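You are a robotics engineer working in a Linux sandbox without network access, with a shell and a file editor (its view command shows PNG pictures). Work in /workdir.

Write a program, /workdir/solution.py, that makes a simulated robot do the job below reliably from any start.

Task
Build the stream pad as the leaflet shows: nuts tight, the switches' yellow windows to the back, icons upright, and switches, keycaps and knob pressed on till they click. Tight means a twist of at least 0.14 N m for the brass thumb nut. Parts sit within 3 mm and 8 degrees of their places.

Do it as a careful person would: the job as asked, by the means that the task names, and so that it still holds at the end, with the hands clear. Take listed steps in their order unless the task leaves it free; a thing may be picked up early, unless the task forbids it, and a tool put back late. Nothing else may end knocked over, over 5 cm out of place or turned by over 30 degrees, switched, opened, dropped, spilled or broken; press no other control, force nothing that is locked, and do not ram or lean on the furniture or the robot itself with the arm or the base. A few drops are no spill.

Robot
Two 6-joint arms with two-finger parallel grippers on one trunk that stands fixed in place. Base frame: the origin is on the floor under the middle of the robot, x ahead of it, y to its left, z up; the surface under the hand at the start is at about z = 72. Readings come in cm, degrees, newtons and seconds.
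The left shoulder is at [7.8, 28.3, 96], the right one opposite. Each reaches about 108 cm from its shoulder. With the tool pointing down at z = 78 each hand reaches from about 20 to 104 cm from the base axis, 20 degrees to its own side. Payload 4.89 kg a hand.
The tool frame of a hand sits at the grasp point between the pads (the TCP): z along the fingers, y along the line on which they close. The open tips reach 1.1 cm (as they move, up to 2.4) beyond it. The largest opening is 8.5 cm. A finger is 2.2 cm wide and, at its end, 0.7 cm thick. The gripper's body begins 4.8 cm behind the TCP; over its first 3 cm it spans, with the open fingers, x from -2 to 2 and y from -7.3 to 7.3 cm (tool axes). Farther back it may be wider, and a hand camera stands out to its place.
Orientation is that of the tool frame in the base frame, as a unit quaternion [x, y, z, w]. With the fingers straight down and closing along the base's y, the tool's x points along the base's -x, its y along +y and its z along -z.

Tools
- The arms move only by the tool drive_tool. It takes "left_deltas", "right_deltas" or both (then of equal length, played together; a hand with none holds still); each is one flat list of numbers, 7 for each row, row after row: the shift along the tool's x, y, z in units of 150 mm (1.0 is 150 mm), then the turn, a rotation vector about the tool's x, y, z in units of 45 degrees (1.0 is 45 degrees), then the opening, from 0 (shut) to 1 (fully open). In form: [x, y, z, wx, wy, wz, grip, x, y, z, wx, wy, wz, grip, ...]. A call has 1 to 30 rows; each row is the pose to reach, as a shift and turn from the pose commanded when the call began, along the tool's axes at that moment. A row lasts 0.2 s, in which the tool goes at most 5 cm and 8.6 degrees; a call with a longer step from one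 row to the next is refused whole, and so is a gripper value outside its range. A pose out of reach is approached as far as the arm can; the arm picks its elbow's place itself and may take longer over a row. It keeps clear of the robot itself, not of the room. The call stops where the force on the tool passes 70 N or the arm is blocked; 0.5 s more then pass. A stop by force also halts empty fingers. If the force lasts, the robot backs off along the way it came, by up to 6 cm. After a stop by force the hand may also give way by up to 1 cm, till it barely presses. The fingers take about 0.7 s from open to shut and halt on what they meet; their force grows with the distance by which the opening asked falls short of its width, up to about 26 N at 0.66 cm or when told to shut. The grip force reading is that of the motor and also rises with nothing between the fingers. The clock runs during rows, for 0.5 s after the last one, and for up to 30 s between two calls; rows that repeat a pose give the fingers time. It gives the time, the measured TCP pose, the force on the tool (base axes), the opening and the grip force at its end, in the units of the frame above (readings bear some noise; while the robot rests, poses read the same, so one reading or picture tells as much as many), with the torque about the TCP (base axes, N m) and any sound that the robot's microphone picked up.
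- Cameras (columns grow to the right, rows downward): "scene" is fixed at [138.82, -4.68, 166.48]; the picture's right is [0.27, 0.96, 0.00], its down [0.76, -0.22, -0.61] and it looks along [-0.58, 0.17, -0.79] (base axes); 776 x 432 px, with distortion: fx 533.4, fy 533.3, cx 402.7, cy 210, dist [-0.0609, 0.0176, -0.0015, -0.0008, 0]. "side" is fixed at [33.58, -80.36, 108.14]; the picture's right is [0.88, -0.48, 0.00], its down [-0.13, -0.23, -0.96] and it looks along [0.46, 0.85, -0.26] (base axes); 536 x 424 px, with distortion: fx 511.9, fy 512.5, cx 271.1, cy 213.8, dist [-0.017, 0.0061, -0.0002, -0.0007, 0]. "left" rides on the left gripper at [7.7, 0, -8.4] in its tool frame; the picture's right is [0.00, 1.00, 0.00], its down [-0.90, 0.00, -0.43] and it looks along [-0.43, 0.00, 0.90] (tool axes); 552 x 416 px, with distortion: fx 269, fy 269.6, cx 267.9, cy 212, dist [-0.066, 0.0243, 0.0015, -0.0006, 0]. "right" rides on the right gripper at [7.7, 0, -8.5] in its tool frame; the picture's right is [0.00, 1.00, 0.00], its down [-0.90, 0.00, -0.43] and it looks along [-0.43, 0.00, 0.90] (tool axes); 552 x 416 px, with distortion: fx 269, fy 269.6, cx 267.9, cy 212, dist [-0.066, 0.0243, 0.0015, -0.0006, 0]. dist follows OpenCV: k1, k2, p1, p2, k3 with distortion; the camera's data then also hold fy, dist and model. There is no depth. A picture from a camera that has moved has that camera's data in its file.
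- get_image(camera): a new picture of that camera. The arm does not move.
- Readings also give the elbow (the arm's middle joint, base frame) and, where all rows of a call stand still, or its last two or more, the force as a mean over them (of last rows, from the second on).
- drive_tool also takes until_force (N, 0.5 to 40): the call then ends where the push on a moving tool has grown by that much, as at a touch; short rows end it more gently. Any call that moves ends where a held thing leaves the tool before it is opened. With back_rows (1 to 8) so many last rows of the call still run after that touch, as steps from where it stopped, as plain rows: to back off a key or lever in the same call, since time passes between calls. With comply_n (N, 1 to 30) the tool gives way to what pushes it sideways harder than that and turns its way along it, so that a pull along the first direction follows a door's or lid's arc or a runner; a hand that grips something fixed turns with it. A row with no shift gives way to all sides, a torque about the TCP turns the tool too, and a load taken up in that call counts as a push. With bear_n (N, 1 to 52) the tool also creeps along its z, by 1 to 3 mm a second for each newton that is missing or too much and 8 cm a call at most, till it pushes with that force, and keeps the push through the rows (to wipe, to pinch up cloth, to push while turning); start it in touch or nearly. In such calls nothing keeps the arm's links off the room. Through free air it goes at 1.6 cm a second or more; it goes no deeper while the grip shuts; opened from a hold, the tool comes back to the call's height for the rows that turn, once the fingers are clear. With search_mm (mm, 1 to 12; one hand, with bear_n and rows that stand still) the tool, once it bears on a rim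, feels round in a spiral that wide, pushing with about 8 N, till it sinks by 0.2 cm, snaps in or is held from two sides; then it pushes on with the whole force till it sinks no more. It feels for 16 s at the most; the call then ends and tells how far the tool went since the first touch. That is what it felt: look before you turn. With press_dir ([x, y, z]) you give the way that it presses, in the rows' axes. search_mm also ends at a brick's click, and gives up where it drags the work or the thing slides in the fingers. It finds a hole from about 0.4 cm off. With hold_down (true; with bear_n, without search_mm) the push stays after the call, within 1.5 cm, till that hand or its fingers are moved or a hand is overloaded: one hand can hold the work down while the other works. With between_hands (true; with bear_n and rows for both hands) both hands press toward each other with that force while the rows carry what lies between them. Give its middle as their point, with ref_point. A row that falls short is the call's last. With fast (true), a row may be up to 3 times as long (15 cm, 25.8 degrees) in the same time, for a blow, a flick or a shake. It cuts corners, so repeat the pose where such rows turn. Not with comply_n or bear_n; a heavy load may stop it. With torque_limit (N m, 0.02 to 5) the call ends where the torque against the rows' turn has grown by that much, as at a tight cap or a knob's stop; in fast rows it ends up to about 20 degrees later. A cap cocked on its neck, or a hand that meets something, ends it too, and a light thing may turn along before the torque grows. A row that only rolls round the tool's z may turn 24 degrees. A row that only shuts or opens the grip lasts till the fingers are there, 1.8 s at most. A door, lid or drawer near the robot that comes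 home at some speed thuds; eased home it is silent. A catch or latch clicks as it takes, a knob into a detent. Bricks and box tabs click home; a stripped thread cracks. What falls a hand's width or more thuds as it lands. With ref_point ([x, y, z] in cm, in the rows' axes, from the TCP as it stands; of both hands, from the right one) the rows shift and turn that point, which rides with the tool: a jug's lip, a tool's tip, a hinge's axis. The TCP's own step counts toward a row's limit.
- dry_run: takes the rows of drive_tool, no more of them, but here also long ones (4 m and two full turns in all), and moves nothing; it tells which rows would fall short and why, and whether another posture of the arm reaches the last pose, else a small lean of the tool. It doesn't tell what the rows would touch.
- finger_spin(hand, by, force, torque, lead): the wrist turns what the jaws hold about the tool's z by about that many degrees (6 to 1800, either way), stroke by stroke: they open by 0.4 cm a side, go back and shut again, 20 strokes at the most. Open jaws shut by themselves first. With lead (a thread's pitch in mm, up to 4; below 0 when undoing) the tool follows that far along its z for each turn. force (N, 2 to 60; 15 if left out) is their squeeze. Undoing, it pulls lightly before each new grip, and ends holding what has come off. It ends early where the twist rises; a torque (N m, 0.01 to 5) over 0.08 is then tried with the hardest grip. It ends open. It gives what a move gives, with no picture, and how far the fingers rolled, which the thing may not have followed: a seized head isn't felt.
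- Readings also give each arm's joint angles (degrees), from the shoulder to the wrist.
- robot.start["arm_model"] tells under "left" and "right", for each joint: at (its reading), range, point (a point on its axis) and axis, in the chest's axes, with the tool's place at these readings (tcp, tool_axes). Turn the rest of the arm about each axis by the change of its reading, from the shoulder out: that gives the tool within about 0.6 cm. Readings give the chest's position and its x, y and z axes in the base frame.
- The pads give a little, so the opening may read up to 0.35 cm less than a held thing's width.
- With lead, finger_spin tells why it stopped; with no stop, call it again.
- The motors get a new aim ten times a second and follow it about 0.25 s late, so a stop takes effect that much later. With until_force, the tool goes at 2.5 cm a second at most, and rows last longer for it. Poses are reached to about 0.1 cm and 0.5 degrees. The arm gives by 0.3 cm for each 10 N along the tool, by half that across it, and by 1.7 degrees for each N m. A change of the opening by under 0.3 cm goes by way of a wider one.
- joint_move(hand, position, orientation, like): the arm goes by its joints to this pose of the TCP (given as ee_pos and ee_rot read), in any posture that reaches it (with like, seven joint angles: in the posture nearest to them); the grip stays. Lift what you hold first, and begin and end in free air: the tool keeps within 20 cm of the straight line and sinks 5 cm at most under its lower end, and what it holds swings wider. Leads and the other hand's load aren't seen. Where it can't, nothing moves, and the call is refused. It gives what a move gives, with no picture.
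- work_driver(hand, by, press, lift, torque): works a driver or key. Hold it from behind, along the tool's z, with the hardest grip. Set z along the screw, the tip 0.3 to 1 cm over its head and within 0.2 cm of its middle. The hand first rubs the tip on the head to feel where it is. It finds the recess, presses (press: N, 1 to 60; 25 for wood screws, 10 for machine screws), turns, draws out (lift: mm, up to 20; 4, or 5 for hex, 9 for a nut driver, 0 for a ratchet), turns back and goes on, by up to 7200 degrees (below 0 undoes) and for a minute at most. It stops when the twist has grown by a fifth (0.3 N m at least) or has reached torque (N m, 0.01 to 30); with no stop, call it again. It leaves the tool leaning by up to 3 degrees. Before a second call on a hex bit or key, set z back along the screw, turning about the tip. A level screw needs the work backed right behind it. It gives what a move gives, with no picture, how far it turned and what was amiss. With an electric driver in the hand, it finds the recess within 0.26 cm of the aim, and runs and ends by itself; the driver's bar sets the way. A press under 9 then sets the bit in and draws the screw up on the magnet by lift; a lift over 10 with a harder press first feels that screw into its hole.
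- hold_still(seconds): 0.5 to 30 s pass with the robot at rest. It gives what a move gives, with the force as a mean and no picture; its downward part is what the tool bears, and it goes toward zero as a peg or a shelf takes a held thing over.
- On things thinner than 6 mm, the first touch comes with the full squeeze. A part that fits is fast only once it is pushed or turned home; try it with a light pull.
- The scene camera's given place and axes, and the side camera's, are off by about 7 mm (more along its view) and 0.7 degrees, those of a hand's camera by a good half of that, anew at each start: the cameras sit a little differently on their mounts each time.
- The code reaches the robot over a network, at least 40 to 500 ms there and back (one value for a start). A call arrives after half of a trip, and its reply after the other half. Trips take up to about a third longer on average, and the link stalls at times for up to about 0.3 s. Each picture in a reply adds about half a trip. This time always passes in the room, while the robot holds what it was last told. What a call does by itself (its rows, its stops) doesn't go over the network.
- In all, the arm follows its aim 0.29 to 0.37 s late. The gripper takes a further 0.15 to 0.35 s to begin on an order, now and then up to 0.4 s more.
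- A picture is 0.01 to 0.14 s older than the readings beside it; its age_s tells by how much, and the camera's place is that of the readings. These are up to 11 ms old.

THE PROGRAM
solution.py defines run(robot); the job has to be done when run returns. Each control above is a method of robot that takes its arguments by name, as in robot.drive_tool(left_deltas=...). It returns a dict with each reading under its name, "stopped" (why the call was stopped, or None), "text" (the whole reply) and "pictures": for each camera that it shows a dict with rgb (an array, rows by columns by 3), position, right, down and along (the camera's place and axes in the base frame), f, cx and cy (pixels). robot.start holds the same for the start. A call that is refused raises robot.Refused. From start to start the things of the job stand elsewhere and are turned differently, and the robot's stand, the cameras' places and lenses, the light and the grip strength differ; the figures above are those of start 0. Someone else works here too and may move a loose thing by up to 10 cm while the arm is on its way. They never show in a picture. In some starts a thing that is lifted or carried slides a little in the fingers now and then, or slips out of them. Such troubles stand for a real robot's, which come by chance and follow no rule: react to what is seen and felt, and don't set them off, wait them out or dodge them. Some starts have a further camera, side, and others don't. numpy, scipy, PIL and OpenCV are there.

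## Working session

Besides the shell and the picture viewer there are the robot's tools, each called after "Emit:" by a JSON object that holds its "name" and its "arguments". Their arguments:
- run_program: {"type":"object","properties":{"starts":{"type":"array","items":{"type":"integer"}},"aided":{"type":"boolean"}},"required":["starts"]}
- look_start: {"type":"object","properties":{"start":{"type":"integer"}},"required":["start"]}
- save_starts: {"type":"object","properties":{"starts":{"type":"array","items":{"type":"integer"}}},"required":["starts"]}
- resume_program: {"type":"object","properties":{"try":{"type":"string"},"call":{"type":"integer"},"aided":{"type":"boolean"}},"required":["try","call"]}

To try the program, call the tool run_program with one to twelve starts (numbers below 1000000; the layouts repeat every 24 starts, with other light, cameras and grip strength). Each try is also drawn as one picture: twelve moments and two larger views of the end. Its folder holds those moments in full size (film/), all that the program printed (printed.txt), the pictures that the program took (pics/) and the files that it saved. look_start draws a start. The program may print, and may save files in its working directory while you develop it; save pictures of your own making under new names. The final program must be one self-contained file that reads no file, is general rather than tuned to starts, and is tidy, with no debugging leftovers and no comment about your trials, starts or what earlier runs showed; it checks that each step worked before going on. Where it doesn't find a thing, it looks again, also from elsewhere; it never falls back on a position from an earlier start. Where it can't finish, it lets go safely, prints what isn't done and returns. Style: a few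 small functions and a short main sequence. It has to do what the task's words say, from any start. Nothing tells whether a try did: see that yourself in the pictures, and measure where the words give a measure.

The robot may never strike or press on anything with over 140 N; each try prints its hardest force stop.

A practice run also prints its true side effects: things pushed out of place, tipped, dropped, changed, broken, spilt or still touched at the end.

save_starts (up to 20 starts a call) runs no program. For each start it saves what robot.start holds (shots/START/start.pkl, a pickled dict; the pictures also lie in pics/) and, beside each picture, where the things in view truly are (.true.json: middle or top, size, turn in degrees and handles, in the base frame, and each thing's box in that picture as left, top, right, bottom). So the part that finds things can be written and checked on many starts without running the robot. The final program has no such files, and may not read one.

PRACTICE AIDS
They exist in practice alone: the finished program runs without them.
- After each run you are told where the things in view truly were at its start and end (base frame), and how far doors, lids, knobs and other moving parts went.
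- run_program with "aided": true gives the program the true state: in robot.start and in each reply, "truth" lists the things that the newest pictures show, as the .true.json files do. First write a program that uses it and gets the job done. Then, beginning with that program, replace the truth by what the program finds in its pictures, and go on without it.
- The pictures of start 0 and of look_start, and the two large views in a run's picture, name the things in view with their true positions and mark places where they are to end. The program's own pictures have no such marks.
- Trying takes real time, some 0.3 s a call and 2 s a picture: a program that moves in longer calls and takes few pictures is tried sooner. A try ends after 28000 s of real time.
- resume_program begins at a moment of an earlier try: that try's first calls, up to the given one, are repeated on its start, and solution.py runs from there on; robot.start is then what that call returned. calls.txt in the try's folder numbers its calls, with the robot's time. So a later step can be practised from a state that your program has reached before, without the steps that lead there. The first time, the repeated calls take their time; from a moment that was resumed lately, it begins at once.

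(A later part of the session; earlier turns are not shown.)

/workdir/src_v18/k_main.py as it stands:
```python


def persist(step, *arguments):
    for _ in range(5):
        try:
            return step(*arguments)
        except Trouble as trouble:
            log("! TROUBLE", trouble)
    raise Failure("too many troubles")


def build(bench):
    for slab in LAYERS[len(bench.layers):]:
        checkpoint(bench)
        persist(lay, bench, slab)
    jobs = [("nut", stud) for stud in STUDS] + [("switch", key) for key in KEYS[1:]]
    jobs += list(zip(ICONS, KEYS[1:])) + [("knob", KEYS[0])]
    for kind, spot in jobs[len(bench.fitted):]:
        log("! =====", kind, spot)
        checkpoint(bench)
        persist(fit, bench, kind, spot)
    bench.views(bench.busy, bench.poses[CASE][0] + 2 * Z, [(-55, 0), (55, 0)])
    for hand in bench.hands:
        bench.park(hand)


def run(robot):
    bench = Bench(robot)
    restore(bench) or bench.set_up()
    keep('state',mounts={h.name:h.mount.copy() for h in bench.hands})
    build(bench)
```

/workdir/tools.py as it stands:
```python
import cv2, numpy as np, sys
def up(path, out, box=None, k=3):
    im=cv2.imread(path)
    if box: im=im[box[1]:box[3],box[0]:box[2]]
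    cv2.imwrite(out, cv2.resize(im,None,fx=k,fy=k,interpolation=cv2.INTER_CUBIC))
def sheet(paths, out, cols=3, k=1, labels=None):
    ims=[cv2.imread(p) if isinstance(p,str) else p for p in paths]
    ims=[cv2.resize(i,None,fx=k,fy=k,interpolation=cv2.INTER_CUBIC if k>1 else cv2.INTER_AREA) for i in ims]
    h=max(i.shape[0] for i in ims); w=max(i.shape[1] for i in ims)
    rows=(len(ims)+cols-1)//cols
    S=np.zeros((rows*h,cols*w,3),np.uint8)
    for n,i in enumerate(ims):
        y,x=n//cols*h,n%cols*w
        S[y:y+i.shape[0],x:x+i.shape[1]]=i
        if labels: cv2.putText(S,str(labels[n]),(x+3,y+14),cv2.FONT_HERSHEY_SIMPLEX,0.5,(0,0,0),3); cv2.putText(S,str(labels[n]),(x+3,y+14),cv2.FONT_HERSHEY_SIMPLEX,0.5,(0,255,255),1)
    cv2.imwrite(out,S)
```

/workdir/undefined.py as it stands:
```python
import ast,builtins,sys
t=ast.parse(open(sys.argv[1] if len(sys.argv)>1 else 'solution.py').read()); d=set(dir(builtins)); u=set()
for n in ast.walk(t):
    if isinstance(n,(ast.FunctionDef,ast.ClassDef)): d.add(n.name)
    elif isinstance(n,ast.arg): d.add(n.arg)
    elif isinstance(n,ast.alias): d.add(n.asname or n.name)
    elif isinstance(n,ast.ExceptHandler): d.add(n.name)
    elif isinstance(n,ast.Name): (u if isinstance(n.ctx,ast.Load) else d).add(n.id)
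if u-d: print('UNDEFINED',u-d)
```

```bash
cd /workdir && cat src/h_bench.py
```

```text
# ---------------------------------------------------------------- the workbench

# Where things belong on the work board, and its fittings as (x, y, half length, half width, height).
BERTHS = {CASE: (-4.5, 0), HOLDER: (5.5, -30), TRAY: (-4, -52), CIRCUIT: (-9, 28), FOAM: (0, 28), PLATE: (9, 28)}
FITTINGS = [(0, 22.85, 13, 0.45, 1.0), (0, 33.15, 13, 0.45, 1.0), (29, 43, 11.3, 22.5, 33)]
TRAVEL_HEIGHT = 10
# How far above the case's top each part's foot is when it is home.
SEAT_HEIGHTS = {"nut": 0.65, "switch": 0.16, "knob": 0.73, **dict.fromkeys(ICONS, 1.37)}


def gripper_spheres(opening):
    """The hand as spheres (x, y, z, radius) in the tool's frame."""
    tip = tip_reach(opening)
    fingers = [(x, side * (opening / 2 + y), tip - back, 0)
               for back, thickness in ((0, 0.7), (0.7, 0.8), (1.5, 1.0), (2.5, 1.5), (4.5, 2.8))
               for x in (-1.1, -0.55, 0, 0.55, 1.1) for y in (0, thickness) for side in (-1, 1)]
    body = [(0, y, -6.8, 2.4) for y in (-5.2, -2, 2, 5.2)]
    return np.array(fingers + body + [(*LENS_PLACE, 2.4), (0, 0, -12, 4.8), (0, 0, -18, 5), (0, 0, -25, 7)])


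def clearance(boxes, spheres, place, axes):
    """The least gap between the posed spheres and the boxes, each (x, y, yaw, half x, half y, rounding, top)."""
    centres = place + spheres[:, :3] @ axes.T
    x, y, yaw, half_x, half_y, rounding, top = boxes.T[:, :, None]
    local = (centres[:, 0] - x + 1j * (centres[:, 1] - y)) * np.exp(-1j * np.radians(yaw))
    dx, dy, above = abs(local.real) - half_x, abs(local.imag) - half_y, centres[:, 2] - top
    beside = np.hypot(np.maximum(dx, 0), np.maximum(dy, 0)) + np.minimum(np.maximum(dx, dy), 0) - rounding
    gaps = np.hypot(np.maximum(beside, 0), np.maximum(above, 0)) + np.minimum(np.maximum(beside, above), 0)
    return (gaps - spheres[:, 3]).min()


def box_on(pose, x, y, half_x, half_y, height):
    return (*(pose[0] + pose[1] @ (x, y, 0))[:2], heading(pose[1]), half_x, half_y, 0, pose[0][2] + height)


class Bench:
    """The two hands and all that they know of the things on the table."""

    def __init__(self, robot):
        self.left, self.right = self.hands = Hand(robot, "left"), Hand(robot, "right")
        self.poses, self.loose, self.fitted, self.layers, self.mishaps, self.busy = {}, [], [], [], [], None

    @property
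    def level(self):
        """The height of the work board's top."""
        return self.poses[BOARD][0][2] if self.poses else 72.9

    def berth(self, slab):
        place, axes = self.poses[BOARD]
        return place + axes @ (*BERTHS[slab], slab.rise), axes

    def seat(self, kind, spot):
        """A part as it is to sit on the pad."""
        place, axes = self.poses[CASE]
        return Part(kind, place + axes @ (*spot, SEAT_HEIGHTS[kind] + SHAPES[kind].height / 2), axes)

    @property
    def stack(self):
        return sum(layer.thickness for layer in self.layers)

    def fixtures(self, without=None):
        """The table, what belongs on it and the pad as far as it is built, as boxes."""
        rows = [(0, 0, 0, 999, 999, 0, self.level - BOARD.thickness)]
        rows += [box_on(pose, 0, 0, *slab.half, abs(pose[1][2, :2]) @ slab.half) for slab, pose in self.poses.items()
                 if slab is not without]
        if self.poses:
            rows += [box_on(self.poses[BOARD], *fitting) for fitting in FITTINGS]
            rows += [box_on(self.poses[CASE], 0, 0, *PLATE.half, self.stack)]
        return np.array(rows + [self.seat(*job).box for job in self.fitted])

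    def boxes(self, without=None):
        """All that a hand must keep clear of."""
        rows = [part.box for part in self.loose if part is not without]
        if self.poses:
            rows += [box_on(self.poses[CASE], *pin, 0.3, 0.3, 2.05) for pin in STUDS + KEYS[:len(self.layers) > 0]]
        return np.r_[self.fixtures(without), np.reshape(rows, (-1, 7))]

    def floor(self, place):
        """The height of what lies under a point."""
        return max(box[6] for box in self.fixtures() if clearance(box[None], np.zeros((1, 4)), place * (1, 1, 0), DOWN) < 0)

    def park(self, hand):
        if hand.aim[0][2] < self.level + TRAVEL_HEIGHT:
            hand.move(np.r_[hand.aim[0][:2], self.level + TRAVEL_HEIGHT], brisk=True)
        hand.move(np.r_[56, hand.base[1] * 1.2, self.level + 25], DOWN, brisk=True)

    def go(self, hand, place, axes):
        """Take a hand to a pose, just high enough over what is in the way. The other hand makes room first."""
        if self.busy is not hand:
            self.park(self.left if hand is self.right else self.right)
            self.busy = hand
        spheres, boxes = np.r_[gripper_spheres(hand.opening), np.reshape(hand.load, (-1, 4))], self.boxes()
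        for height in self.level + np.array([0, 6.5, 8, TRAVEL_HEIGHT]):
            start, end = (np.r_[p[:2], max(p[2], height)] for p in (hand.aim[0], place))
            if all(clearance(boxes, spheres, *pose) > 0.9 for pose in hand.line((start, hand.aim[1]), (end, axes), 1)):
                break
        for pose in ((start, hand.aim[1]), (end, axes), (place, axes)):
            if np.linalg.norm(hand.aim[0] - pose[0]) > 0.01 or not np.allclose(hand.aim[1], pose[1]):
                hand.move(*pose, brisk=not len(hand.load))

    def within_reach(self, hand, place, axes):
        raised = np.r_[place[:2], max(place[2], self.level + TRAVEL_HEIGHT)]
        return hand.reaches(place, axes) and hand.reaches(raised, axes)

    def viewpoint(self, hand, target, yaw, pitch=0, distance=16.5):
        """A free pose that shows the target, turned by about yaw from the arm's heading; it leans out if it must."""
        outward = unit((target - hand.base) * (1, 1, 0))
        spheres, boxes = gripper_spheres(FULL_OPENING), self.boxes()
        for lean, more in itertools.product((0, 12, 24, 36, 48), (0, 2.5, 5)):
            turned = np.degrees(np.arctan2(outward[1], outward[0])) + np.clip(yaw * (1 + lean / 30), -140, 140)
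            pose = aim_camera(target, turn(lean * np.cross(outward, Z)) @ tool_axes(turned, pitch), distance + more)
            if self.within_reach(hand, *pose) and clearance(boxes, spheres, *pose) > 1.3:
                return pose
        return None

    def views(self, hand, target, angles, distance=16.5):
        """Pictures of a point from each (yaw, pitch) that the hand can take up."""
        hand.opening, views = FULL_OPENING, []
        for yaw, pitch in angles:
            pose = self.viewpoint(hand, target, yaw, pitch, distance)
            if pose:
                self.go(hand, *pose)
                views.append(hand.look())
        if not views:
            raise Trouble("no view of that place")
        return views

    def nearer_hand(self, place):
        return min(self.hands, key=lambda hand: np.linalg.norm(place - hand.base) - 4 * (hand is self.busy))

    def scan(self, x=80, pitch=-LENS_TILT):
        """Pictures from above, in a row along the table."""
        views = []
        for hand, side, stops in ((self.right, -1, (-7, -21, -35, -49)), (self.left, 1, (0, 14, 28, 42, 56))):
            hand.opening = FULL_OPENING
            for y in stops:
                pose = aim_camera(np.array([x, y + (x - 80) * 0.7, self.level]), tool_axes(90 * side, pitch), 26)
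                if self.within_reach(hand, *pose):
                    self.go(hand, *pose)
                    views.append(hand.look())
        return views

    def calibrate(self, hand, slab):
        angles = [(-135, 10), (-80, -35), (-25, 8), (25, -30), (80, 10), (135, -25)]
        for _ in range(2):
            miss, pose = fit_mount(self.views(hand, self.poses[slab][0], angles, 20), slab, self.poses[slab])
            if miss < 0.4:
                self.poses[slab] = pose
                return
            hand.mount[:] = 0
        raise Trouble(f"the {hand.name} camera's views don't agree")

    def set_up(self):
        """Find the board and the things on it, and make both cameras exact."""
        views = self.scan()
        self.poses[BOARD] = spot(views, BOARD, np.array([80, 5, self.level]), (30, 58), 0.3)[1]
        self.poses.update({slab: self.berth(slab) for slab in BERTHS})
        self.calibrate(self.left, PLATE)
        self.calibrate(self.right, HOLDER)
        level = np.mean([self.poses[slab][0][2] - slab.rise for slab in (PLATE, HOLDER)])
        self.poses[BOARD] = refine(views, BOARD, (np.r_[self.poses[BOARD][0][:2], level], self.poses[BOARD][1]))[1]
        self.poses.update({slab: self.berth(slab) for slab in BERTHS})
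        self.take_stock(views)

    def add(self, parts):
        """List the parts that aren't known yet, the likeliest first."""
        for part in sorted(filter(None, parts), key=lambda part: -part.score):
            known = self.loose + [self.seat(*job) for job in self.fitted if job[0] == part.kind]
            if all(np.linalg.norm(other.place - part.place) > 1.2 for other in known):
                self.loose.append(part)

    def take_stock(self, views):
        """List the loose parts that the views show on the board and the table."""
        seen = []
        for view in views:
            for place in blobs(view, self.level + 0.4):
                height, eye = self.floor(place) + 0.7, view.pose[0]
                if height < self.level + 1.8:
                    seen.append(recognise([view], place + (place - eye) * (height - place[2]) / (place - eye)[2], (X, Y)))
        self.add(seen)

    def comb(self, kind, middle):
        """Search round a point closely for a part that may have fallen on or against something."""
        middle = np.r_[middle[:2], self.level + 2]
        views = self.views(self.nearer_hand(middle), middle, [(-70, -12), (70, -12)], 21)
        spots = [middle + (x, y, 0) for x in ticks(8, 1) for y in ticks(8, 1) if np.hypot(x, y) <= 8]
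        parts = [recognise(views, np.r_[spot[:2], self.floor(spot) + 0.7], wanted=[kind]) for spot in spots]
        self.add(part for part in parts if part and part.score > 1.5 * LEAST_SCORE[kind])

    def setbacks(self, part):
        """How often something has gone wrong at a part's place."""
        return sum(part.distance(place) < 2 for place in self.mishaps)

    def examine(self, guess):
        """Look at a listed part and its neighbours from close by. Returns what truly lies there."""
        hand, twist = self.nearer_hand(guess.place), (0, 40, -40)[self.setbacks(guess) % 3]
        angles = [(twist - 55, 0), (twist + 55, 0)]
        views = self.views(hand, guess.place, angles[::1 if hand.posture(*hand.aim)[2] > 0 else -1])
        for old in [part for part in self.loose if part.distance(guess.place) < 4.5]:
            self.loose.remove(old)
            if stands_out(views, np.r_[old.place[:2], self.floor(old.place)]):
                part = recognise(views, old.place)
                if part and all(map(part.shows_in, views)):
                    self.add([self.straightened(part, views)])
                elif old is not guess:
                    self.add([old])
        return next((part for part in self.loose if part.distance(guess.place) < 1.3), None)

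    def straightened(self, part, views):
        """The part standing upright on what is under it, if the views bear that out; else as it is."""
        middle = np.r_[part.place[:2], self.floor(part.place) + part.shape.height / 2]
        score, place, axes = fit_upright([Sight(view, middle) for view in views], part.shape, middle)
        upright = score > (0.75 if part.tilt < 9 else 0.93) * part.score and abs(place[2] - part.place[2]) < 0.5
        return Part(part.kind, place, axes, part.score) if upright else part

    def searches(self, kind):
        """Search ever more widely for a part, and yield after each search the kinds that are worth a close look."""
        yield [kind]
        self.take_stock(self.scan())
        yield [kind]
        for place in self.mishaps[:-3:-1]:
            self.comb(kind, place)
            yield [kind]
        yield SHAPES
        for x in (70, 88, 60):
            self.take_stock(self.scan(x))
            yield [kind]
        for slab in (CASE, HOLDER, TRAY):
            self.comb(kind, self.poses[slab][0])
            yield [kind]

    def find(self, kind):
        """A loose part of that kind, measured from close by."""
        for kinds in self.searches(kind):
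            guesses = [part for part in self.loose if part.kind in kinds]
            for guess in sorted(guesses, key=lambda part: (part.kind != kind, self.setbacks(part) > 1, -part.score)):
                part = self.examine(guess)
                log("! examined", guess.kind, guess.place, "%.1f" % guess.score, "->", part and part.kind) if not part or part.kind != kind else None
                if part and part.kind == kind:
                    return part
        raise Trouble(f"no {kind} is to be seen")

    def locate(self, slab):
        """Measure a slab where it was last known. If it isn't there, search round that place from higher up."""
        last = pose = self.poses[slab]
        for distance in (26, 34, 42, None):
            views = self.views(self.left, pose[0], [(-70, -12), (70, -12)], 19)
            share, pose = max((fit_slab(views, slab, pose, (reach, 3, 1.5)) for reach in (4, 9)), key=lambda fit: fit[0])
            log("! locate", round(share, 2), pose[0], turn_vector(pose[1]))
            if share > (0.3 if slab is CASE else 0.45):
                self.poses[slab] = pose
                return views
            if distance:
                views = self.views(self.left, last[0], [(-20, -12), (-100, -12), (60, -12)], distance)
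                topmost = self.layers[-1] if slab is CASE and self.layers else slab
                share, pose = search_slab(views, slab, topmost, last[0], self.level)
                log("! searched", round(share, 2), pose[0], turn_vector(pose[1]))
        raise Trouble("a piece of the pad isn't to be seen")

    def track_pad(self, views):
        """Follow the pad, which a push may shift, by the rims of the plate, its holes and what is on it."""
        rims = {hole[:2]: hole for hole in KEY_HOLES[1:]}
        for kind, spot in self.fitted:
            half, height, _ = SHAPES[kind].rims[0]
            rims[spot] = *spot, SEAT_HEIGHTS[kind] + height - self.stack, half, not SHAPES[kind].square
        place, axes = self.poses[CASE]
        pad = Slab((*PLATE.half * 2, 0), 0, PLATE.colour, rims.values())
        fits = [refine(views, pad, (place + self.stack * Z, axes), reaches=(reach, 2.5, 1.5)) for reach in (3, 6, 12)]
        share, (top, axes) = max(fits, key=lambda fit: fit[0])
        log("! pad", round(share, 2), top - place - self.stack * Z, round(heading(axes), 2))
        if share < 0.3:
            raise Trouble("the pad isn't where it was")
        self.poses[CASE] = top - self.stack * Z, axes
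```

```bash
cd /workdir && cat src/i_grasp.py src/j_steps.py src/k_main.py
```

```text
# ---------------------------------------------------------------- taking things up

# How far above a part's foot the fingertips hold it for fitting.
GRIP_HEIGHTS = {"nut": 0.55, "switch": 0.74, "knob": 1.15, **dict.fromkeys(ICONS, 0.55)}


class Grasp:
    """A hand's hold on a thing: the thing's pose in the tool's frame, and the opening with which to reach for it."""

    def __init__(self, hand, offset, axes, opening):
        self.hand, self.offset, self.axes, self.opening = hand, np.array(offset, float), axes, opening

    def tool_for(self, place, axes):
        tool = axes @ self.axes.T
        return place - tool @ self.offset, tool

    def held_at(self, place, axes):
        return place + axes @ self.offset, axes @ self.axes


def room(bench, grasp, pose, boxes, opening):
    """The gap that the hand leaves to all else when it holds the thing at a pose; far below zero out of reach."""
    tool = grasp.tool_for(*pose)
    return clearance(boxes, gripper_spheres(opening), *tool) if bench.within_reach(grasp.hand, *tool) else -9


def closings(part):
    """Yields the ways to close on a part: the tool's yaw, the part's axes once squeezed, and its width till then."""
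    if part.shape.square:
        normals = np.r_[part.axes.T[:2], -part.axes.T[:2]]
    else:
        level = unit(np.cross(Z, part.axes[:, 2]) + 0.01 * X)
        normals = turn(np.outer(np.arange(0, 360, 30 if part.tilt < 15 else 180), Z)) @ level
    for normal in normals:
        across = unit(normal * (1, 1, 0))
        if angle_between(normal, across) < 46:
            width = 2 * abs(part.shape.points @ part.axes.T @ across).max()
            yield np.degrees(np.arctan2(-across[0], across[1])), turn(swing(normal, across)) @ part.axes, width


def fitting_grasp(bench, part, seat):
    """The best grasp from straight above with which one hand can take the part to its seat, if there is one."""
    boxes, best = bench.boxes(part), (0, None)
    depth = tip_reach(1.7) + GRIP_HEIGHTS[part.kind] - part.shape.height / 2
    asides = (0, -0.3, 0.3) if part.shape.square else (0,)
    goals = [seat.axes] if part.shape.square else seat.axes @ turn(np.outer(np.arange(0, 360, 45), Z))
    for hand, (yaw, axes, width), aside, gap in itertools.product(bench.hands, closings(part), asides, (1.3, 0.5)):
        grasp = Grasp(hand, (aside, 0, depth), tool_axes(yaw).T @ axes, width + gap)
        here = room(bench, grasp, (part.place, axes), boxes, grasp.opening)
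        for goal in goals if here > 0.12 else ():
            there = room(bench, grasp, (seat.place, goal), boxes, width - 0.2)
            rolls = [abs(hand.posture(*grasp.tool_for(*pose))[2]) for pose in ((part.place, axes), (seat.place, goal))]
            worth = 3 + min(here, 0.4) + 3 * min(there, 0.3) + 0.3 * gap - 2 * abs(aside) - sum(rolls) / 700
            worth += 0.3 * (hand is bench.busy)
            if there > -0.3 and worth > best[0]:
                best = worth, (grasp, axes, goal)
    return best[1]


def righting_grasps(bench, part):
    """Yields grasps that may lean, each with its worth, the part's axes in it and the tool's pitch for setting down."""
    boxes = bench.boxes(part)
    boxes = boxes[np.hypot(*(boxes[:, :2] - part.place[:2]).T) < 25 + np.hypot(*boxes[:, 3:5].T)]
    for hand, (yaw, axes, width), pitch in itertools.product(bench.hands, closings(part), range(-56, 33, 8)):
        tool, (ahead, _, up) = tool_axes(yaw, pitch), turn(-yaw * Z) @ axes[:, 2]
        lean = np.degrees(np.arctan2(ahead, up))
        end_pitch = np.clip(pitch + lean, -58, 34)
        left = abs(pitch + lean - end_pitch)
        if not bench.within_reach(hand, part.place - 2.4 * tool[:, 2], tool):
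            continue
        for aside, cover, gap in itertools.product((0, -0.35, 0.35, -0.7, 0.7), (0.35, 0.1, -0.15), (1.0, 0.4)):
            grasp = Grasp(hand, (aside, 0, tip_reach(1.7) - cover), tool.T @ axes, width + gap)
            here = room(bench, grasp, (part.place, axes), boxes, grasp.opening)
            end_tool = tool_axes(0, end_pitch)
            foot = (part.shape.points @ grasp.axes.T + grasp.offset) @ end_tool[2]
            drop = max(foot.min() - (gripper_spheres(width)[:, :3] @ end_tool[2]).min(), 0)
            worth = 8 * min(here, 0.2) + 0.4 * gap + 1.5 * cover - 0.7 * abs(aside) - 4 * drop - width
            if here > -0.3:
                yield worth - left / 12 - (abs(pitch) + abs(end_pitch)) / 150, grasp, axes, end_pitch


def pick_up(bench, grasp, pose, still_there, widths):
    """Close the hand on the thing at that pose and lift it. The grasp is corrected for where the tool came to rest."""
    hand, (place, axes) = grasp.hand, grasp.tool_for(*pose)
    hand.opening = grasp.opening
    bench.go(hand, place + 3 * Z, axes)
    hand.move(place + 1.8 * Z)
    if not still_there(hand.look()):
        raise Trouble("it has been moved")
    hand.settle(place + 1.8 * Z, axes, 0.1)
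    if hand.feel(place + 0.1 * Z - hand.pose[0], 4, 0.3):
        hand.move(hand.aim[0] + 0.1 * Z)
        if hand.pose[0][2] > place[2] + 0.75:
            hand.move(place + 3 * Z)
            raise Trouble("the fingers met something on the way down")
    else:
        hand.settle(place, axes, 0.07)
    hand.grip(0)
    grasp.offset = hand.pose[1].T @ (pose[0] - hand.pose[0]) * (1, 0, 1)
    if not widths[0] < hand.width < widths[1]:
        hand.let_go(1, 3)
        raise Trouble("the grip missed")
    hand.move(place + 2.5 * Z)


def take_part(bench, part, grasp, axes):
    bench.loose.remove(part)
    try:
        pick_up(bench, grasp, (part.place, axes), part.shows_in, (0.9, 2.6))
    except Trouble:
        bench.loose.append(part)
        raise
    grasp.hand.load = [(*grasp.offset, 1.1)]


def clear_spot(bench, part, grasp, pitch):
    """A pose for the held part on a free patch of the board that both hands can reach, with the tool at that pitch."""
    boxes, (middle, board_axes), options = bench.boxes(), bench.poses[BOARD], []
    for x, y, yaw in itertools.product(range(-11, 12, 3), range(-24, 19, 3), range(-135, 136, 45)):
        axes = tool_axes(yaw, pitch) @ grasp.axes
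        place = middle + board_axes @ (x, y, -(part.shape.points @ axes[2]).min())
        free = clearance(boxes[boxes[:, 6] > bench.level + 0.1], np.zeros((1, 4)), place, DOWN)
        if free > 3 and all(bench.within_reach(hand, place + 2 * Z, DOWN) for hand in (grasp.hand, bench.left)):
            gap = room(bench, grasp, (place + 0.8 * Z, axes), boxes, 4)
            roll = abs(grasp.hand.posture(*grasp.tool_for(place, axes))[2])
            way = np.linalg.norm(place - grasp.hand.aim[0])
            options.append((min(free, 6) + 5 * min(gap, 0.3) - way / 20 - roll / 200, place, axes))
    return max(options, key=lambda option: option[0])[1:]


def set_down(bench, part, grasp, pitch=0):
    """Put the held part on a free patch of the board."""
    hand, pose = grasp.hand, clear_spot(bench, part, grasp, pitch)
    place, axes = grasp.tool_for(*pose)
    bench.go(hand, place + 2.5 * Z, axes)
    hand.move(place + 1.0 * Z)
    hand.feel(-1.6 * Z, 2, 0.12)
    bench.loose.append(Part(part.kind, *pose, score=9))
    hand.let_go(1.5, 3)


def bring_in(bench, part):
    """Move a part that lies tipped, hemmed in or far off to where it can be taken from straight above."""
    _, grasp, axes, pitch = max(righting_grasps(bench, part), key=lambda option: option[0], default=[None] * 4)
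    if grasp is None:
        bench.loose.remove(part)
        raise Trouble(f"no way to grip the {part.kind}")
    log("! bring in", grasp.hand.name, grasp.offset, grasp.opening, "tool z", grasp.tool_for(part.place, axes)[1][:, 2], "end", pitch)
    take_part(bench, part, grasp, axes)
    set_down(bench, part, grasp, pitch)


def fetch(bench, kind, spot):
    """Take up a part of that kind, upright and ready for its seat. Returns it, the grasp and its turn on the seat."""
    for attempt in range(6):
        part, seat = bench.find(kind), bench.seat(kind, spot)
        log("! found", kind, part.place, "tilt %.0f yaw %.0f score %.1f" % (part.tilt, heading(part.axes), part.score))
        well_seen = attempt > 0 or part.score > 1.8 * LEAST_SCORE[kind] or kind != "switch"
        plan = fitting_grasp(bench, part, seat) if part.tilt < 1 and well_seen else None
        if plan:
            take_part(bench, part, *plan[:2])
            return part, plan[0], seat.axes.T @ plan[2]
        bring_in(bench, part)
    raise Trouble(f"the {kind} won't stand upright")


# ---------------------------------------------------------------- the steps of the leaflet

def stacked(bench, slab):
    """The pose of the next layer on the pad."""
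    place, axes = bench.poses[CASE]
    return place + (bench.stack + slab.thickness) * Z, axes


def layer_grasp(bench, slab):
    """A grasp across a layer, as near its middle as there is room, with the fingertips a little below it."""
    pose, boxes, options = bench.poses[slab], bench.boxes(slab), []
    for aside, below, opening in itertools.product((0, 2, -2, 4, -4, 5.5, -5.5), (0.3, 0.15, 0), (7, 6.1)):
        grasp = Grasp(bench.left, (aside, 0, tip_reach(5.4) - slab.thickness - below), tool_axes(90).T, opening)
        gap = room(bench, grasp, pose, boxes, opening)
        options.append((5 * min(gap, 0.3) + 2 * below + 0.2 * opening - 0.15 * abs(aside), grasp))
    return max(options, key=lambda option: option[0])[1]


def lower_layer(bench, slab, grasp):
    """Lower the held layer over the studs. Returns whether it went."""
    hand = grasp.hand
    for _ in range(3):
        place, axes = grasp.tool_for(*stacked(bench, slab))
        bench.go(hand, place + 3.5 * Z, axes)
        view = hand.look()
        (place, axes), tool = grasp.held_at(*view.tool), view.tool[1]
        fits = [refine([view], slab, (place + shift * tool[:, 0], axes), tool.T, tool.T[1:], (8, 3, 1.5)) for shift in (0, -0.6, 0.6)]
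        share, held = max(fits, key=lambda fit: fit[0])
        log("! in hand", round(share, 2), tool.T @ (held[0] - place), turn_vector(held[1] @ axes.T))
        if share < 0.3:
            return False
        grasp.offset, grasp.axes = tool.T @ (held[0] - view.tool[0]), tool.T @ held[1]
        place, axes = grasp.tool_for(*stacked(bench, slab))
        hand.settle(place + 2.3 * Z, axes)
        hand.feel(-2.5 * Z, 5)
        log("! height", hand.pose[0] - place)
        if hand.pose[0][2] > place[2] + 0.8:
            hand.search()
            log("! height", hand.pose[0] - place)
        if hand.pose[0][2] < place[2] + 0.8:
            return True
    return False


def lay(bench, slab):
    """Put a layer on the pad and see that it lies flat there."""
    bench.locate(CASE)
    bench.locate(slab)
    pose, grasp = bench.poses[slab], layer_grasp(bench, slab)
    hand = grasp.hand
    pick_up(bench, grasp, pose, lambda view: refine([view], slab, pose, reaches=(2,))[0] > 0.15, (4.6, 5.8))
    del bench.poses[slab]
    hand.load = [(x + grasp.offset[0], y, grasp.offset[2], 0.4) for x in range(-8, 9, 2) for y in (-2.5, 0, 2.5)]
    try:
        if not lower_layer(bench, slab, grasp):
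            place, axes = grasp.tool_for(*bench.berth(slab))
            bench.go(hand, place + 1.5 * Z, axes)
            hand.feel(-2 * Z, 3)
    finally:
        bench.poses[slab] = grasp.held_at(*hand.pose)
    hand.let_go(1.4, 4)
    bench.locate(slab)
    (place, axes), home = bench.poses[slab], stacked(bench, slab)[0]
    if np.linalg.norm((place - home)[:2]) > 1.5 or abs(place[2] - home[2]) > 0.25 or angle_between(axes[:, 2], Z) > 2.5:
        raise Trouble("the layer doesn't lie flat on the pad")
    del bench.poses[slab]
    bench.poses[CASE] = np.r_[place[:2], bench.poses[CASE][0][2]], turn(heading(axes) * Z)
    bench.layers.append(slab)


def has_slid(grasp, part, view):
    """Whether the held part shows anywhere else between the fingers than where it was gripped."""
    (place, axes), shifts = grasp.held_at(*view.tool), ticks(1.2, 0.05)
    places = place + np.outer(shifts, view.tool[1][:, 0])
    scores = Sight(view, place, shaded=True).score(part.shape, places, np.tile(axes, (len(shifts), 1, 1)))
    log("! hold %.2f %.2f %.2f" % (shifts[scores.argmax()], scores.max(), scores[abs(shifts) < 0.17].max()))
    keep("hold", kind=part.kind, expected=(place, axes))
    return scores.max() > scores[abs(shifts) < 0.17].max() + 0.1


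# For each kind: how far above its seat it first meets the pad, how far above it is let go, and the push it gets.
APPROACHES = {"nut": (1.4, 0.95, 3), "switch": (0.5, 0, 7), "knob": (1.2, 0.7, 3), **dict.fromkeys(ICONS, (0.4, 0, 3))}


def lower_onto(bench, part, grasp, spot, spin):
    """Lower the held part onto its seat, till it snaps in or is as far down as the fingers take it."""
    hand, (free, short, force) = grasp.hand, APPROACHES[part.kind]

    def seated_tool():
        seat = bench.seat(part.kind, spot)
        return grasp.tool_for(seat.place, seat.axes @ spin)

    def is_in():
        log("! height", hand.pose[0] - place, hand.sounds[heard:])
        return hand.pose[0][2] < place[2] + short if short else "snap" in hand.sounds[heard:]

    for _ in range(3):
        place, axes = seated_tool()
        bench.go(hand, place + (free + 1.6) * Z, axes)
        view = hand.look()
        if has_slid(grasp, part, view):
            raise Trouble("it slid in the fingers")
        bench.track_pad([view])
        place, axes = seated_tool()
        hand.settle(place + (free + 0.25) * Z, axes)
        heard = len(hand.sounds)
        hand.feel((0.5 - free - 0.25 if part.kind == "knob" else -free - 0.7) * Z, force, 0.1)
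        if is_in():
            return
        hand.search()
        if is_in():
            return
    raise Trouble(f"the {part.kind} won't go in")


def tighten(bench, hand, spot):
    """Spin the nut down its stud till the twist asked for is reached."""
    hand.load = []
    hand.grip(hand.width + 1)
    hand.settle(bench.seat("nut", spot).place + (tip_reach(2.2) + 0.3) * Z, hand.aim[1])
    for _ in range(5):
        text = hand.call("finger_spin", hand=hand.name, by=1200, lead=0.8, torque=0.2)
        hand.aim = hand.pose
        if "rose to the torque" in text:
            return
    raise Trouble("the nut doesn't get tight")


def press(bench, kind, spot):
    """Press a part home with the shut fingertips. Returns by how much it stands proud then."""
    hand, seat = bench.busy, bench.seat(kind, spot)
    place = seat.place + (seat.shape.height / 2 + tip_reach(0)) * Z
    turns = [tool_axes(heading(seat.axes) + yaw) for yaw in (0, 90, 180, 270)]
    axes = min((axes for axes in turns if hand.reaches(place, axes)), key=lambda axes: -np.trace(axes.T @ hand.aim[1]))
    hand.opening = 0
    bench.go(hand, place + 1.4 * Z, axes)
    hand.settle(place + 0.9 * Z, axes, 0.1)
    heard = len(hand.sounds)
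    hand.feel(-1.6 * Z, 10, 0.15)
    proud = hand.pose[0][2] - place[2]
    log("! pressed", kind, hand.pose[0] - place, hand.sounds[heard:])
    hand.move(place + 1.4 * Z)
    return proud


def fit(bench, kind, spot):
    """Fetch a part and fit it at a spot of the pad."""
    if (kind, spot) in bench.fitted:
        return
    part, grasp, spin = fetch(bench, kind, spot)
    hand = grasp.hand
    try:
        lower_onto(bench, part, grasp, spot, spin)
    except Trouble as trouble:
        log("! trouble while holding:", trouble)
        if hand.load:
            set_down(bench, part, grasp)
        raise
    if kind == "nut":
        tighten(bench, hand, spot)
    bench.fitted.append((kind, spot))
    hand.let_go(0.32 if kind in ICONS else 0.5, 3)


def press_keys(bench):
    for kind, spot in bench.fitted[:-9:-1]:
        press(bench, kind, spot)


def inspect(bench):
    views = bench.locate(CASE)
    bench.track_pad(views)
    keep("inspect", pose=bench.poses[CASE], fitted=list(bench.fitted))


# ---------------------------------------------------------------- the job

NUTS = [("nut", stud) for stud in STUDS]
SWITCHES = [("switch", key) for key in KEYS[1:]]
TOPS = [*zip(ICONS, KEYS[1:]), ("knob", KEYS[0])]


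def put_down(hand):
    """Lower what a hand may still hold till it rests on something, and let it go."""
    if hand.load:
        hand.feel(-12 * Z, 3, 0.45)
        hand.let_go(1.5, 3)


def persist(bench, step, *arguments):
    """Do a step. After a trouble, look at everything anew and try again."""
    for attempt in range(7):
        try:
            if attempt:
                put_down(bench.busy)
            if attempt and step is not lay and bench.layers:
                bench.locate(CASE)
                bench.take_stock(bench.scan())
            return step(bench, *arguments)
        except Trouble as trouble:
            log("! TROUBLE", trouble, bench.busy.pose[0])
            bench.mishaps.append(bench.busy.pose[0])
            reason = trouble
    raise Failure(reason)


def build(bench):
    for slab in LAYERS[len(bench.layers):]:
        checkpoint(bench)
        persist(bench, lay, slab)
    for stage in (NUTS, SWITCHES, TOPS):
        for job in stage:
            log("! =====", *job)
            checkpoint(bench)
            persist(bench, fit, *job)
        if stage is TOPS:
            persist(bench, press_keys)
        persist(bench, inspect)
    for hand in bench.hands:
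        bench.park(hand)


def run(robot):
    bench = Bench(robot)
    restore(bench) or persist(bench, Bench.set_up)
    keep('state',mounts={h.name:h.mount.copy() for h in bench.hands})
    build(bench)
```

```bash
cd /workdir && cat dbg.py mk.sh last.sh; cat e22.py; nproc; free -g
```

```text
# ==== development harness
import pickle as _pickle, time as _time, traceback as _tb
np.set_printoptions(suppress=True,precision=2,linewidth=220)
_F=open('log.txt','w'); _LOG=[]; _T0=_time.time()
def log(*a): print(*a,file=_F,flush=True)
def keep(tag,**k): _LOG.append(dict(tag=tag,**k))
class Spy:
    def __init__(s,robot):
        s._r=robot; s.start=robot.start; s.Refused=robot.Refused; s.last=robot.start; s.n=0; s.truth=robot.start.get('truth'); s.w={}
        if 'arm_model' not in s.start or 'left_ee_pos' not in s.start:
            s.start={**robot.hold_still(seconds=.5),'arm_model':robot.start.get('arm_model') or _ARM}
    def __getattr__(s,name):
        def call(**k):
            r=getattr(s._r,name)(**k); s.n+=1
            if name=='get_image':
                s.truth=r.get('truth')
                keep('pic',n=s.n,cam=k['camera'],pic=r['pictures'][k['camera']],truth=s.truth,r={a:b for a,b in s.last.items() if a not in('pictures','truth','text')}); log(s.n,'pic',k['camera'])
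            elif name!='dry_run':
                s.last=r
                h=k.get('hand') or ('left' if 'left_deltas' in k else 'right')
                extra=[l[:130] for l in r['text'].split('\n') if not l.startswith(('t:','left_','right_','chest')) and 'joints allow' not in l and 'changed by as much' not in l]
                opts={a:b for a,b in k.items() if not a.endswith('deltas') and a not in('fast','hand')}
                F=np.array(r[h+'_contact_force']); w=r[h+'_grip_width']
                mark='!' if extra or opts or r['stopped'] or np.linalg.norm(F)>3 or abs(w-s.w.get(h,w))>.05 else ' '
                s.w[h]=w
                log(s.n,mark,h[0],'t%.0f'%r['t'],opts or '',np.array(r[h+'_ee_pos']),'F',F,'w',w,'STOP' if r['stopped'] else '',*extra)
            return r
        return call
def truth(robot,name,near,cam='scene'):
    if cam: robot.get_image(camera=cam); _LOG.pop()
    ts=robot.truth['things'] if isinstance(robot.truth,dict) else robot.truth
    t=min((t for t in ts if name in t['name']),key=lambda t:np.linalg.norm(np.array(t['centre'][:2])-near[:2]))
    log('! TRUTH',name,t['centre'],t['yaw'],t['tilt'],t['foot_top_z'])
    return t
_run=run
def run(robot):
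    try: _run(Spy(robot))
    except Exception:
        log('! '+_tb.format_exc()); print(_tb.format_exc().splitlines()[-1])
    finally:
        log('! wall %.0f cpu %.0f'%(_time.time()-_T0,_time.process_time())); _pickle.dump(_LOG,open('log.pkl','wb'))
def checkpoint(b):
    names={globals()[n]:n for n in 'BOARD CASE HOLDER TRAY CIRCUIT FOAM PLATE'.split()}
    keep('check',n=b.left.robot.n,poses={names[s]:p for s,p in b.poses.items()},loose=[(p.kind,p.place,p.axes,p.score) for p in b.loose],fitted=list(b.fitted),layers=[names[s] for s in b.layers],
         hands={h.name:dict(mount=h.mount.copy(),bias=h.bias,biases=list(h.biases),aim=h.aim,opening=h.opening) for h in b.hands},busy=b.busy.name,mishaps=list(b.mishaps))
    log('! checkpoint',b.left.robot.n)
def restore(b):
    if not _RESUME: return False
    c=[l for l in _pickle.load(open('/workdir/runs/%s/log.pkl'%_RESUME[0],'rb')) if l['tag']=='check' and l['n']==_RESUME[1]][0] if isinstance(_RESUME,tuple) else _pickle.loads(_RESUME)
    b.poses={globals()[n]:p for n,p in c['poses'].items()}; b.loose=[Part(*p) for p in c['loose']]; b.fitted=[(k,tuple(s)) for k,s in c['fitted']]; b.mishaps=c.get('mishaps',[]); b.layers=[globals()[n] for n in c['layers']]
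    for h in b.hands: h.__dict__.update(c['hands'][h.name])
    b.busy=getattr(b,c['busy']); b.left.robot.n=c['n']
    return True
#!/bin/bash
# usage: mk.sh [experiment.py] [rundir call] -> solution.py with the development harness
cd /workdir
python3 - "$2" "$3" > tmp/arm.py <<'P'
import pickle,sys
print('_ARM=',pickle.load(open('shots/0/start.pkl','rb'))['arm_model'])
print('_RESUME=',pickle.dumps([l for l in pickle.load(open('runs/%s/log.pkl'%sys.argv[1],'rb')) if l['tag']=='check' and l['n']==int(sys.argv[2])][0]) if sys.argv[1] else None)
P
cat src/*.py ${1:-e0.py} tmp/arm.py dbg.py > solution.py; python3 -m py_compile solution.py; python3 undefined.py; date
#!/bin/bash
# last.sh dir [width] : main log lines;  add "v" as third argument for the moves too
cd /workdir; d=${1:-$(ls -d runs/* | tail -1)}; echo $d $(date +%H:%M)
if [ "$3" = v ]; then grep -a '!' $d/log.txt; else grep -a '^!\|^ *File\|Error\|Failure\|heard: [^s]\|left the tool\|blocked' $d/log.txt; fi | cut -c1-${2:-130}
def zs(bench,tag):
    r=bench.left.robot; r.get_image(camera='scene'); _LOG.pop(); t=r.truth; t=t['things'] if isinstance(t,dict) else t
    c=bench.poses[CASE][0]
    log('! Z',tag,[(x['name'][:3],*x['centre'],x['tilt']) for x in t if abs(x['centre'][0]-c[0])<2.5 and -5<x['centre'][1]-c[1]<5 and 'plate' not in x['name'] and 'pad' not in x['name'] and (x['centre'][0]<c[0] or x['centre'][2]!=75.5)])
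def loose(bench,kind,spot,stop):
    part,grasp,spin=fetch(bench,kind,spot); hand=grasp.hand
    seat=bench.seat(kind,spot); place,axes=grasp.tool_for(seat.place,seat.axes@spin); bench.go(hand,place+2*Z,axes); bench.track_pad([hand.look()])
    seat=bench.seat(kind,spot); place,axes=grasp.tool_for(seat.place,seat.axes@spin); hand.settle(place+(stop+.5)*Z,axes)
    log('! touched',hand.feel(-.5*Z,2,.1),hand.pose[0]-place,'closing',hand.pose[1][:,1]); hand.let_go(.38,3); bench.fitted.append((kind,spot))
    bench.park(hand); zs(bench,'loose')
def presses(bench,kind,spot,forces):
    hand=bench.busy; seat=bench.seat(kind,spot); place=seat.place+(seat.shape.height/2+tip_reach(0))*Z; axes=tool_axes(heading(seat.axes)); hand.opening=0
    bench.go(hand,place+1.4*Z,axes); hand.settle(place+.9*Z,axes,.1)
    for F,step in forces:
        n=len(hand.sounds); hand.feel(-(1.3+F*.035)*Z,F,step); log('! press',F,hand.pose[0]-place,hand.sounds[n:]); hand.move(place+.8*Z)
    hand.move(place+9*Z); zs(bench,'pressed')
def build(bench):
    loose(bench,'yellow',KEYS[4],.4)
    presses(bench,'yellow',KEYS[4],[(1.5,.07),(4,.1),(8,.1),(20,.15),(35,.15)])
    hand=bench.busy; v=bench.views(hand,bench.poses[CASE][0],[(0,-10)],17); bench.track_pad(v)
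    seat=bench.seat('yellow',KEYS[4]); place=seat.place+(tip_reach(1.6)+.1)*Z; hand.opening=2.2; axes=tool_axes(heading(seat.axes)+90)
    bench.go(hand,place+1.6*Z,axes); hand.settle(place+1*Z,axes); hand.feel(-1*Z,3,.2); hand.grip(0); p0=hand.pose[0]; w=hand.width
    for lift in (.25,.45,.8):
        n=len(hand.sounds); hand.move(p0+lift*Z); up=hand.pose[0]-p0,hand.read('contact_force'); hand.feel(-(lift+.8)*Z,7,.1)
        log('! lift',lift,up,hand.pose[0]-p0,hand.sounds[n:])
        if 'snap' in hand.sounds[n:]: break
    hand.let_go(.4,9); zs(bench,'relatched')
    loose(bench,'red',KEYS[3],.25)
    presses(bench,'red',KEYS[3],[(4,.1)])
    loose(bench,'green',KEYS[5],.4)
    presses(bench,'green',KEYS[5],[(8,.15)])
    bench.park(bench.busy)
2
               total        used        free      shared  buff/cache   available
Mem:               3           0           3           0           0           3
Swap:              0           0           0
```

```bash
cd /workdir && ls; ls tmp | head -100; ls runs; ls start0/pics; cat lib.py
```

```text
__pycache__
base.py
dbg.py
e0.py
e1.py
e2.py
e21.py
e22.py
e3.py
e4.py
last.sh
lib.py
mk.sh
pics
runs
shots
solution.py
src
src_v18
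start0
t1.py
t10.py
t11.py
t12.py
t13.py
t14.py
t15.py
t16.py
t17.py
t18.py
t19.py
t2.py
t20.py
t21.py
t22.py
t23.py
t24.py
t25.py
t26.py
t3.py
t4.py
t5.py
t6.py
t7.py
t8.py
t9.py
tmp
tools.py
undefined.py
vis.py
a.png
a31.png
a44.png
arm.py
b.png
c.png
close.pkl
d.png
drop2.pkl
o2
003_start0
004_start0
005_start0
006_start0
007_start0
008_start0
009_start0
010_start0
011_start0
012_start0
013_start0
013_start1
013_start2
013_start3
014_start13
014_start15
014_start20
014_start3
014_start4
014_start5
015_start27
015_start28
015_start29
015_start31
015_start33
015_start35
015_start37
015_start39
015_start40
015_start43
015_start44
015_start46
016_start27
016_start28
016_start31
016_start33
016_start35
016_start37
016_start39
016_start44
017_start0
017_start2
018_start0
019_start1
019_start10
019_start11
019_start12
019_start2
019_start3
019_start4
019_start5
019_start6
019_start7
019_start8
019_start9
020_start2
021_start2
000_left.json
000_left.png
000_right.json
000_right.png
000_scene.json
000_scene.png
000_side.json
000_side.png
import glob,pickle,sys,time
exec(''.join(open(f).read() for f in sorted(glob.glob('/workdir/src/*.py'))))
from tools import sheet
np.set_printoptions(suppress=True,precision=2,linewidth=200)
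def load(d):
    L=pickle.load(open(d+'/log.pkl','rb')); M={'left':np.zeros(6),'right':np.zeros(6),'scene':np.zeros(6)}
    for l in L:
        if 'pic' in l: l['v']=View(l['pic'],M[l['cam']])
    for l in L:
        if l['tag']=='state':
            for h in l['mounts']: M[h][:]=l['mounts'][h]
    return L
def bgr(a): return np.clip(a,0,255).astype(np.uint8)[...,::-1].copy()
MAN={3:dict(blue=(338,80),pink=(628,199),purple=(449,288),knob=(490,258)),4:dict(blue=(570,131),pink=(395,196),purple=(449,354),knob=(438,203)),5:dict(purple=(540,113),pink=(541,157),blue=(737,129),knob=(600,340)),13:dict(purple=(359,152),blue=(247,264),pink=(544,310),knob=(461,278)),15:dict(pink=(475,57),purple=(232,307),blue=(552,265),knob=(391,91)),20:dict(blue=(305,218),pink=(490,194),purple=(565,292),knob=(571,117))}
def things(L):
    T={}
    for l in L:
        t=l.get('truth') or []
        for x in (t['things'] if isinstance(t,dict) else t): T[(x['name'],*np.round(x['centre'][:2]))]=x
    return list(T.values())
def kindof(n): return 'switch' if 'swap' in n else 'nut' if 'nut' in n else n.split()[0] if 'keycap' in n else n
PAL=dict(ink=(0,0,0),edge=(0,255,255),black=(0,0,0),white=(255,255,255),housing=(170,170,170),steel=(200,200,255),window=(255,220,0),stem=(255,0,0),brass=(200,150,0),red=(255,0,0),orange=(255,128,0),yellow=(255,255,0),green=(0,255,0),blue=(0,80,255),purple=(160,0,255),pink=(255,150,180))
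def draw(s,shape,p,R,k=1):
    a=np.clip(s.colours*120,0,255).astype(np.uint8); b=(a*.5+40).astype(np.uint8)
    t=unit((s.eye-p)@R); vis=(shape.normals@t>0)&shape.seen[np.argmax(DIRECTIONS@t)]
    q=(shape.points@R.T+p-s.eye)@s.axes; uv=((q[:,:2]*s.range/q[:,2:]+s.HALF)/s.PIXEL+.5).astype(int).clip(0,len(a)-1)
    for (u,v),m in zip(uv[vis],shape.material[vis]): b[v,u]=PAL[shape.materials[m]]
    e=s.evidence(shape).max(0); c=np.repeat(np.clip(e*127+128,0,255)[...,None],3,2)
    return bgr(np.concatenate([x[25:-25,25:-25] for x in (a,b,c)],1))
def tiltyaw(R): return angle_between(R[:,2],Z), wrap(heading(turn(-swing(Z,R[:,2]))@R)-90)
def close():
    return [(s,t,[View(p,m) for p,m in V]) for s,t,V in pickle.load(open('/workdir/tmp/close.pkl','rb'))]
def tr(l,name):
    t=l['truth']; t=t['things'] if isinstance(t,dict) else t
    return [x for x in t if name in x['name']]
```

View /workdir/start0/pics/000_scene.png

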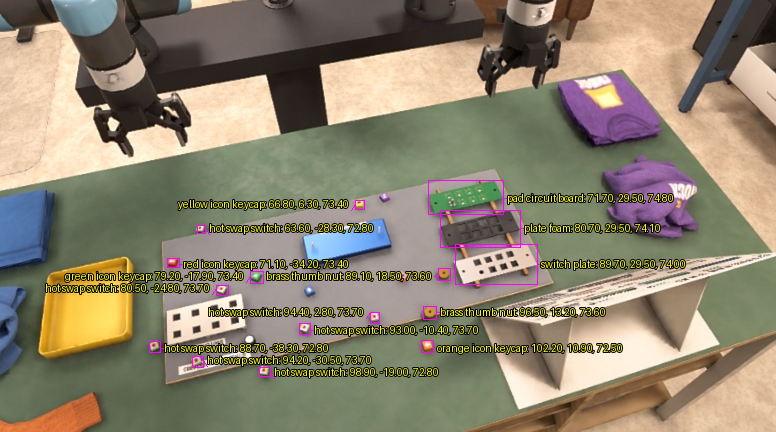

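```bash
cd /workdir && ls runs/003_start0 runs/003_start0/pics runs/004_start0/pics pics | head -80; cat e1.py | head -40
```

```text
pics:

runs/003_start0:
calls.txt
film
film.png
pics
printed.txt
solution.py

runs/003_start0/pics:
000_left.json
000_left.png
000_right.json
000_right.png
000_scene.json
000_scene.png
000_side.json
000_side.png
002_left.json
002_left.png
004_left.json
004_left.png
007_left.json
007_left.png
009_left.json
009_left.png
012_left.json
012_left.png
014_left.json
014_left.png
018_left.json
018_left.png
020_left.json
020_left.png
022_left.json
022_left.png
028_right.json
028_right.png
032_right.json
032_right.png
037_right.json
037_right.png
042_right.json
042_right.png
046_right.json
046_right.png

runs/004_start0/pics:
000_left.json
000_left.png
000_right.json
000_right.png
000_scene.json
000_scene.png
000_side.json
000_side.png
039_left.json
039_left.png
041_left.json
041_left.png
043_left.json
043_left.png
046_left.json
046_left.png
048_left.json
048_left.png
050_left.json
050_left.png
053_left.json
053_left.png
055_left.json
055_left.png
058_left.json
058_left.png
060_left.json
060_left.png
062_left.json
062_left.png
065_left.json
def run(robot):
    L,R=Hand(robot,'left'),Hand(robot,'right')
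    def pull(n=8,d=.15):
        for i in range(n):
            R.drive([(R.aim[0]+d*Z,R.aim[1])]*2)
            if 'heard' in R.reply['text'] or (i>1 and R.read('contact_force')[2]>-2): break
    for xy in ([75.03,5.1],[77.4,5.08]):
        R.opening=2.15; R.move([*xy,82],tool_axes(90)); R.settle(np.r_[xy,78.76],tool_axes(90)); R.grip(0); pull(); truth(robot,'keycap',xy,'right')
        R.move([*xy,80]); R.settle(np.r_[xy,79.7],tool_axes(90)); R.feel(-1.5*Z,3)
        if xy[0]>76:
          for off in ([.1,0],[0,.1],[.15,0],[0,.15],[.22,0]):
            pull(); log('! OFF',off); R.move([*xy,79.7]); R.settle(np.r_[np.add(xy,off),79.7],tool_axes(90)); R.feel(-1.5*Z,3); truth(robot,'keycap',xy,'right')
            if 'heard' not in R.reply['text']:
                R.drive([R.aim]*3,bear_n=10,search_mm=3); truth(robot,'keycap',xy,'right')
        R.grip(2.15); R.move([*xy,82])
    c=np.array([94.2,-30.5,72.9]); R.opening=2.6; R.move([*c[:2],78],tool_axes(-77),True); R.settle(c+[0,0,3.14],tool_axes(-77)); R.grip(0); R.move([*c[:2],80])
    xy=np.array([77.38,.27]); R.move([*xy,81],tool_axes(0))
    for off,yaw in (([.08,0],0),([0,.08],0),([.15,0],0),([0,-.15],0),([0,0],5),([.25,.1],0)):
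        log('! OFF',off,yaw); R.settle(np.r_[xy+off,78.8],tool_axes(yaw)); R.feel(-1.5*Z,3); h='heard' in R.reply['text']; truth(robot,'swap switch',xy,'right')
        if not h: R.drive([R.aim]*3,bear_n=10,search_mm=3); truth(robot,'swap switch',xy,'right')
        pull(d=.25); R.move([*xy,78.8])
    R.settle(np.r_[xy,78.8],tool_axes(0)); R.feel(-1.5*Z,3); R.grip(2); R.move([*xy,82])
    c=np.array([92.81,-20.74,72.9]); R.opening=3.2; R.move([*c[:2],78],DOWN,True); R.settle(c+[0,0,3.1],DOWN); R.grip(0); robot.get_image(camera='right'); R.move([*c[:2],80])
    xy=np.array([77.38,-2.13]); R.move([*xy,81],tool_axes(90)); R.settle(np.r_[xy,80],tool_axes(90)); robot.get_image(camera='right'); R.feel(-2.5*Z,3)
    for i in range(4):
        if 'heard' in R.reply['text']: break
        R.drive([(R.aim[0]-.3*Z,R.aim[1])]*3)
    R.grip(2.6); R.move([*xy,82]); robot.get_image(camera='right')
```

View /workdir/start0/pics/000_side.png

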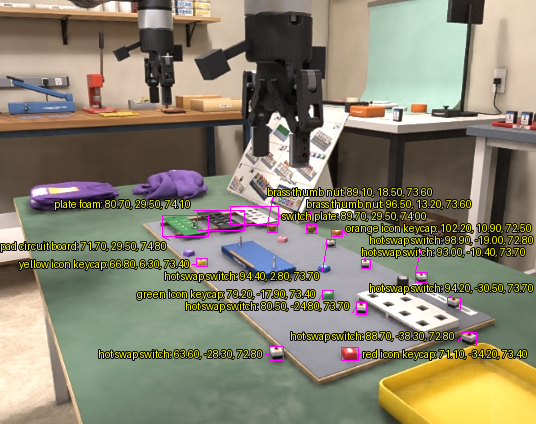

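```bash
cd /workdir && python3 -c "
import cv2,glob,numpy as np
fs=sorted(glob.glob('runs/003_start0/pics/0*_left.png'))
ims=[cv2.resize(cv2.imread(f),(276,208)) for f in fs]
for f,i in zip(fs,ims): cv2.putText(i,f[-12:-4],(5,15),0,.5,(0,255,255),1)
ims+= [ims[0]*0]*(-len(ims)%5)
cv2.imwrite('tmp/a.png',np.vstack([np.hstack(ims[i:i+5]) for i in range(0,len(ims),5)]))"
```

```text
(no output)
```

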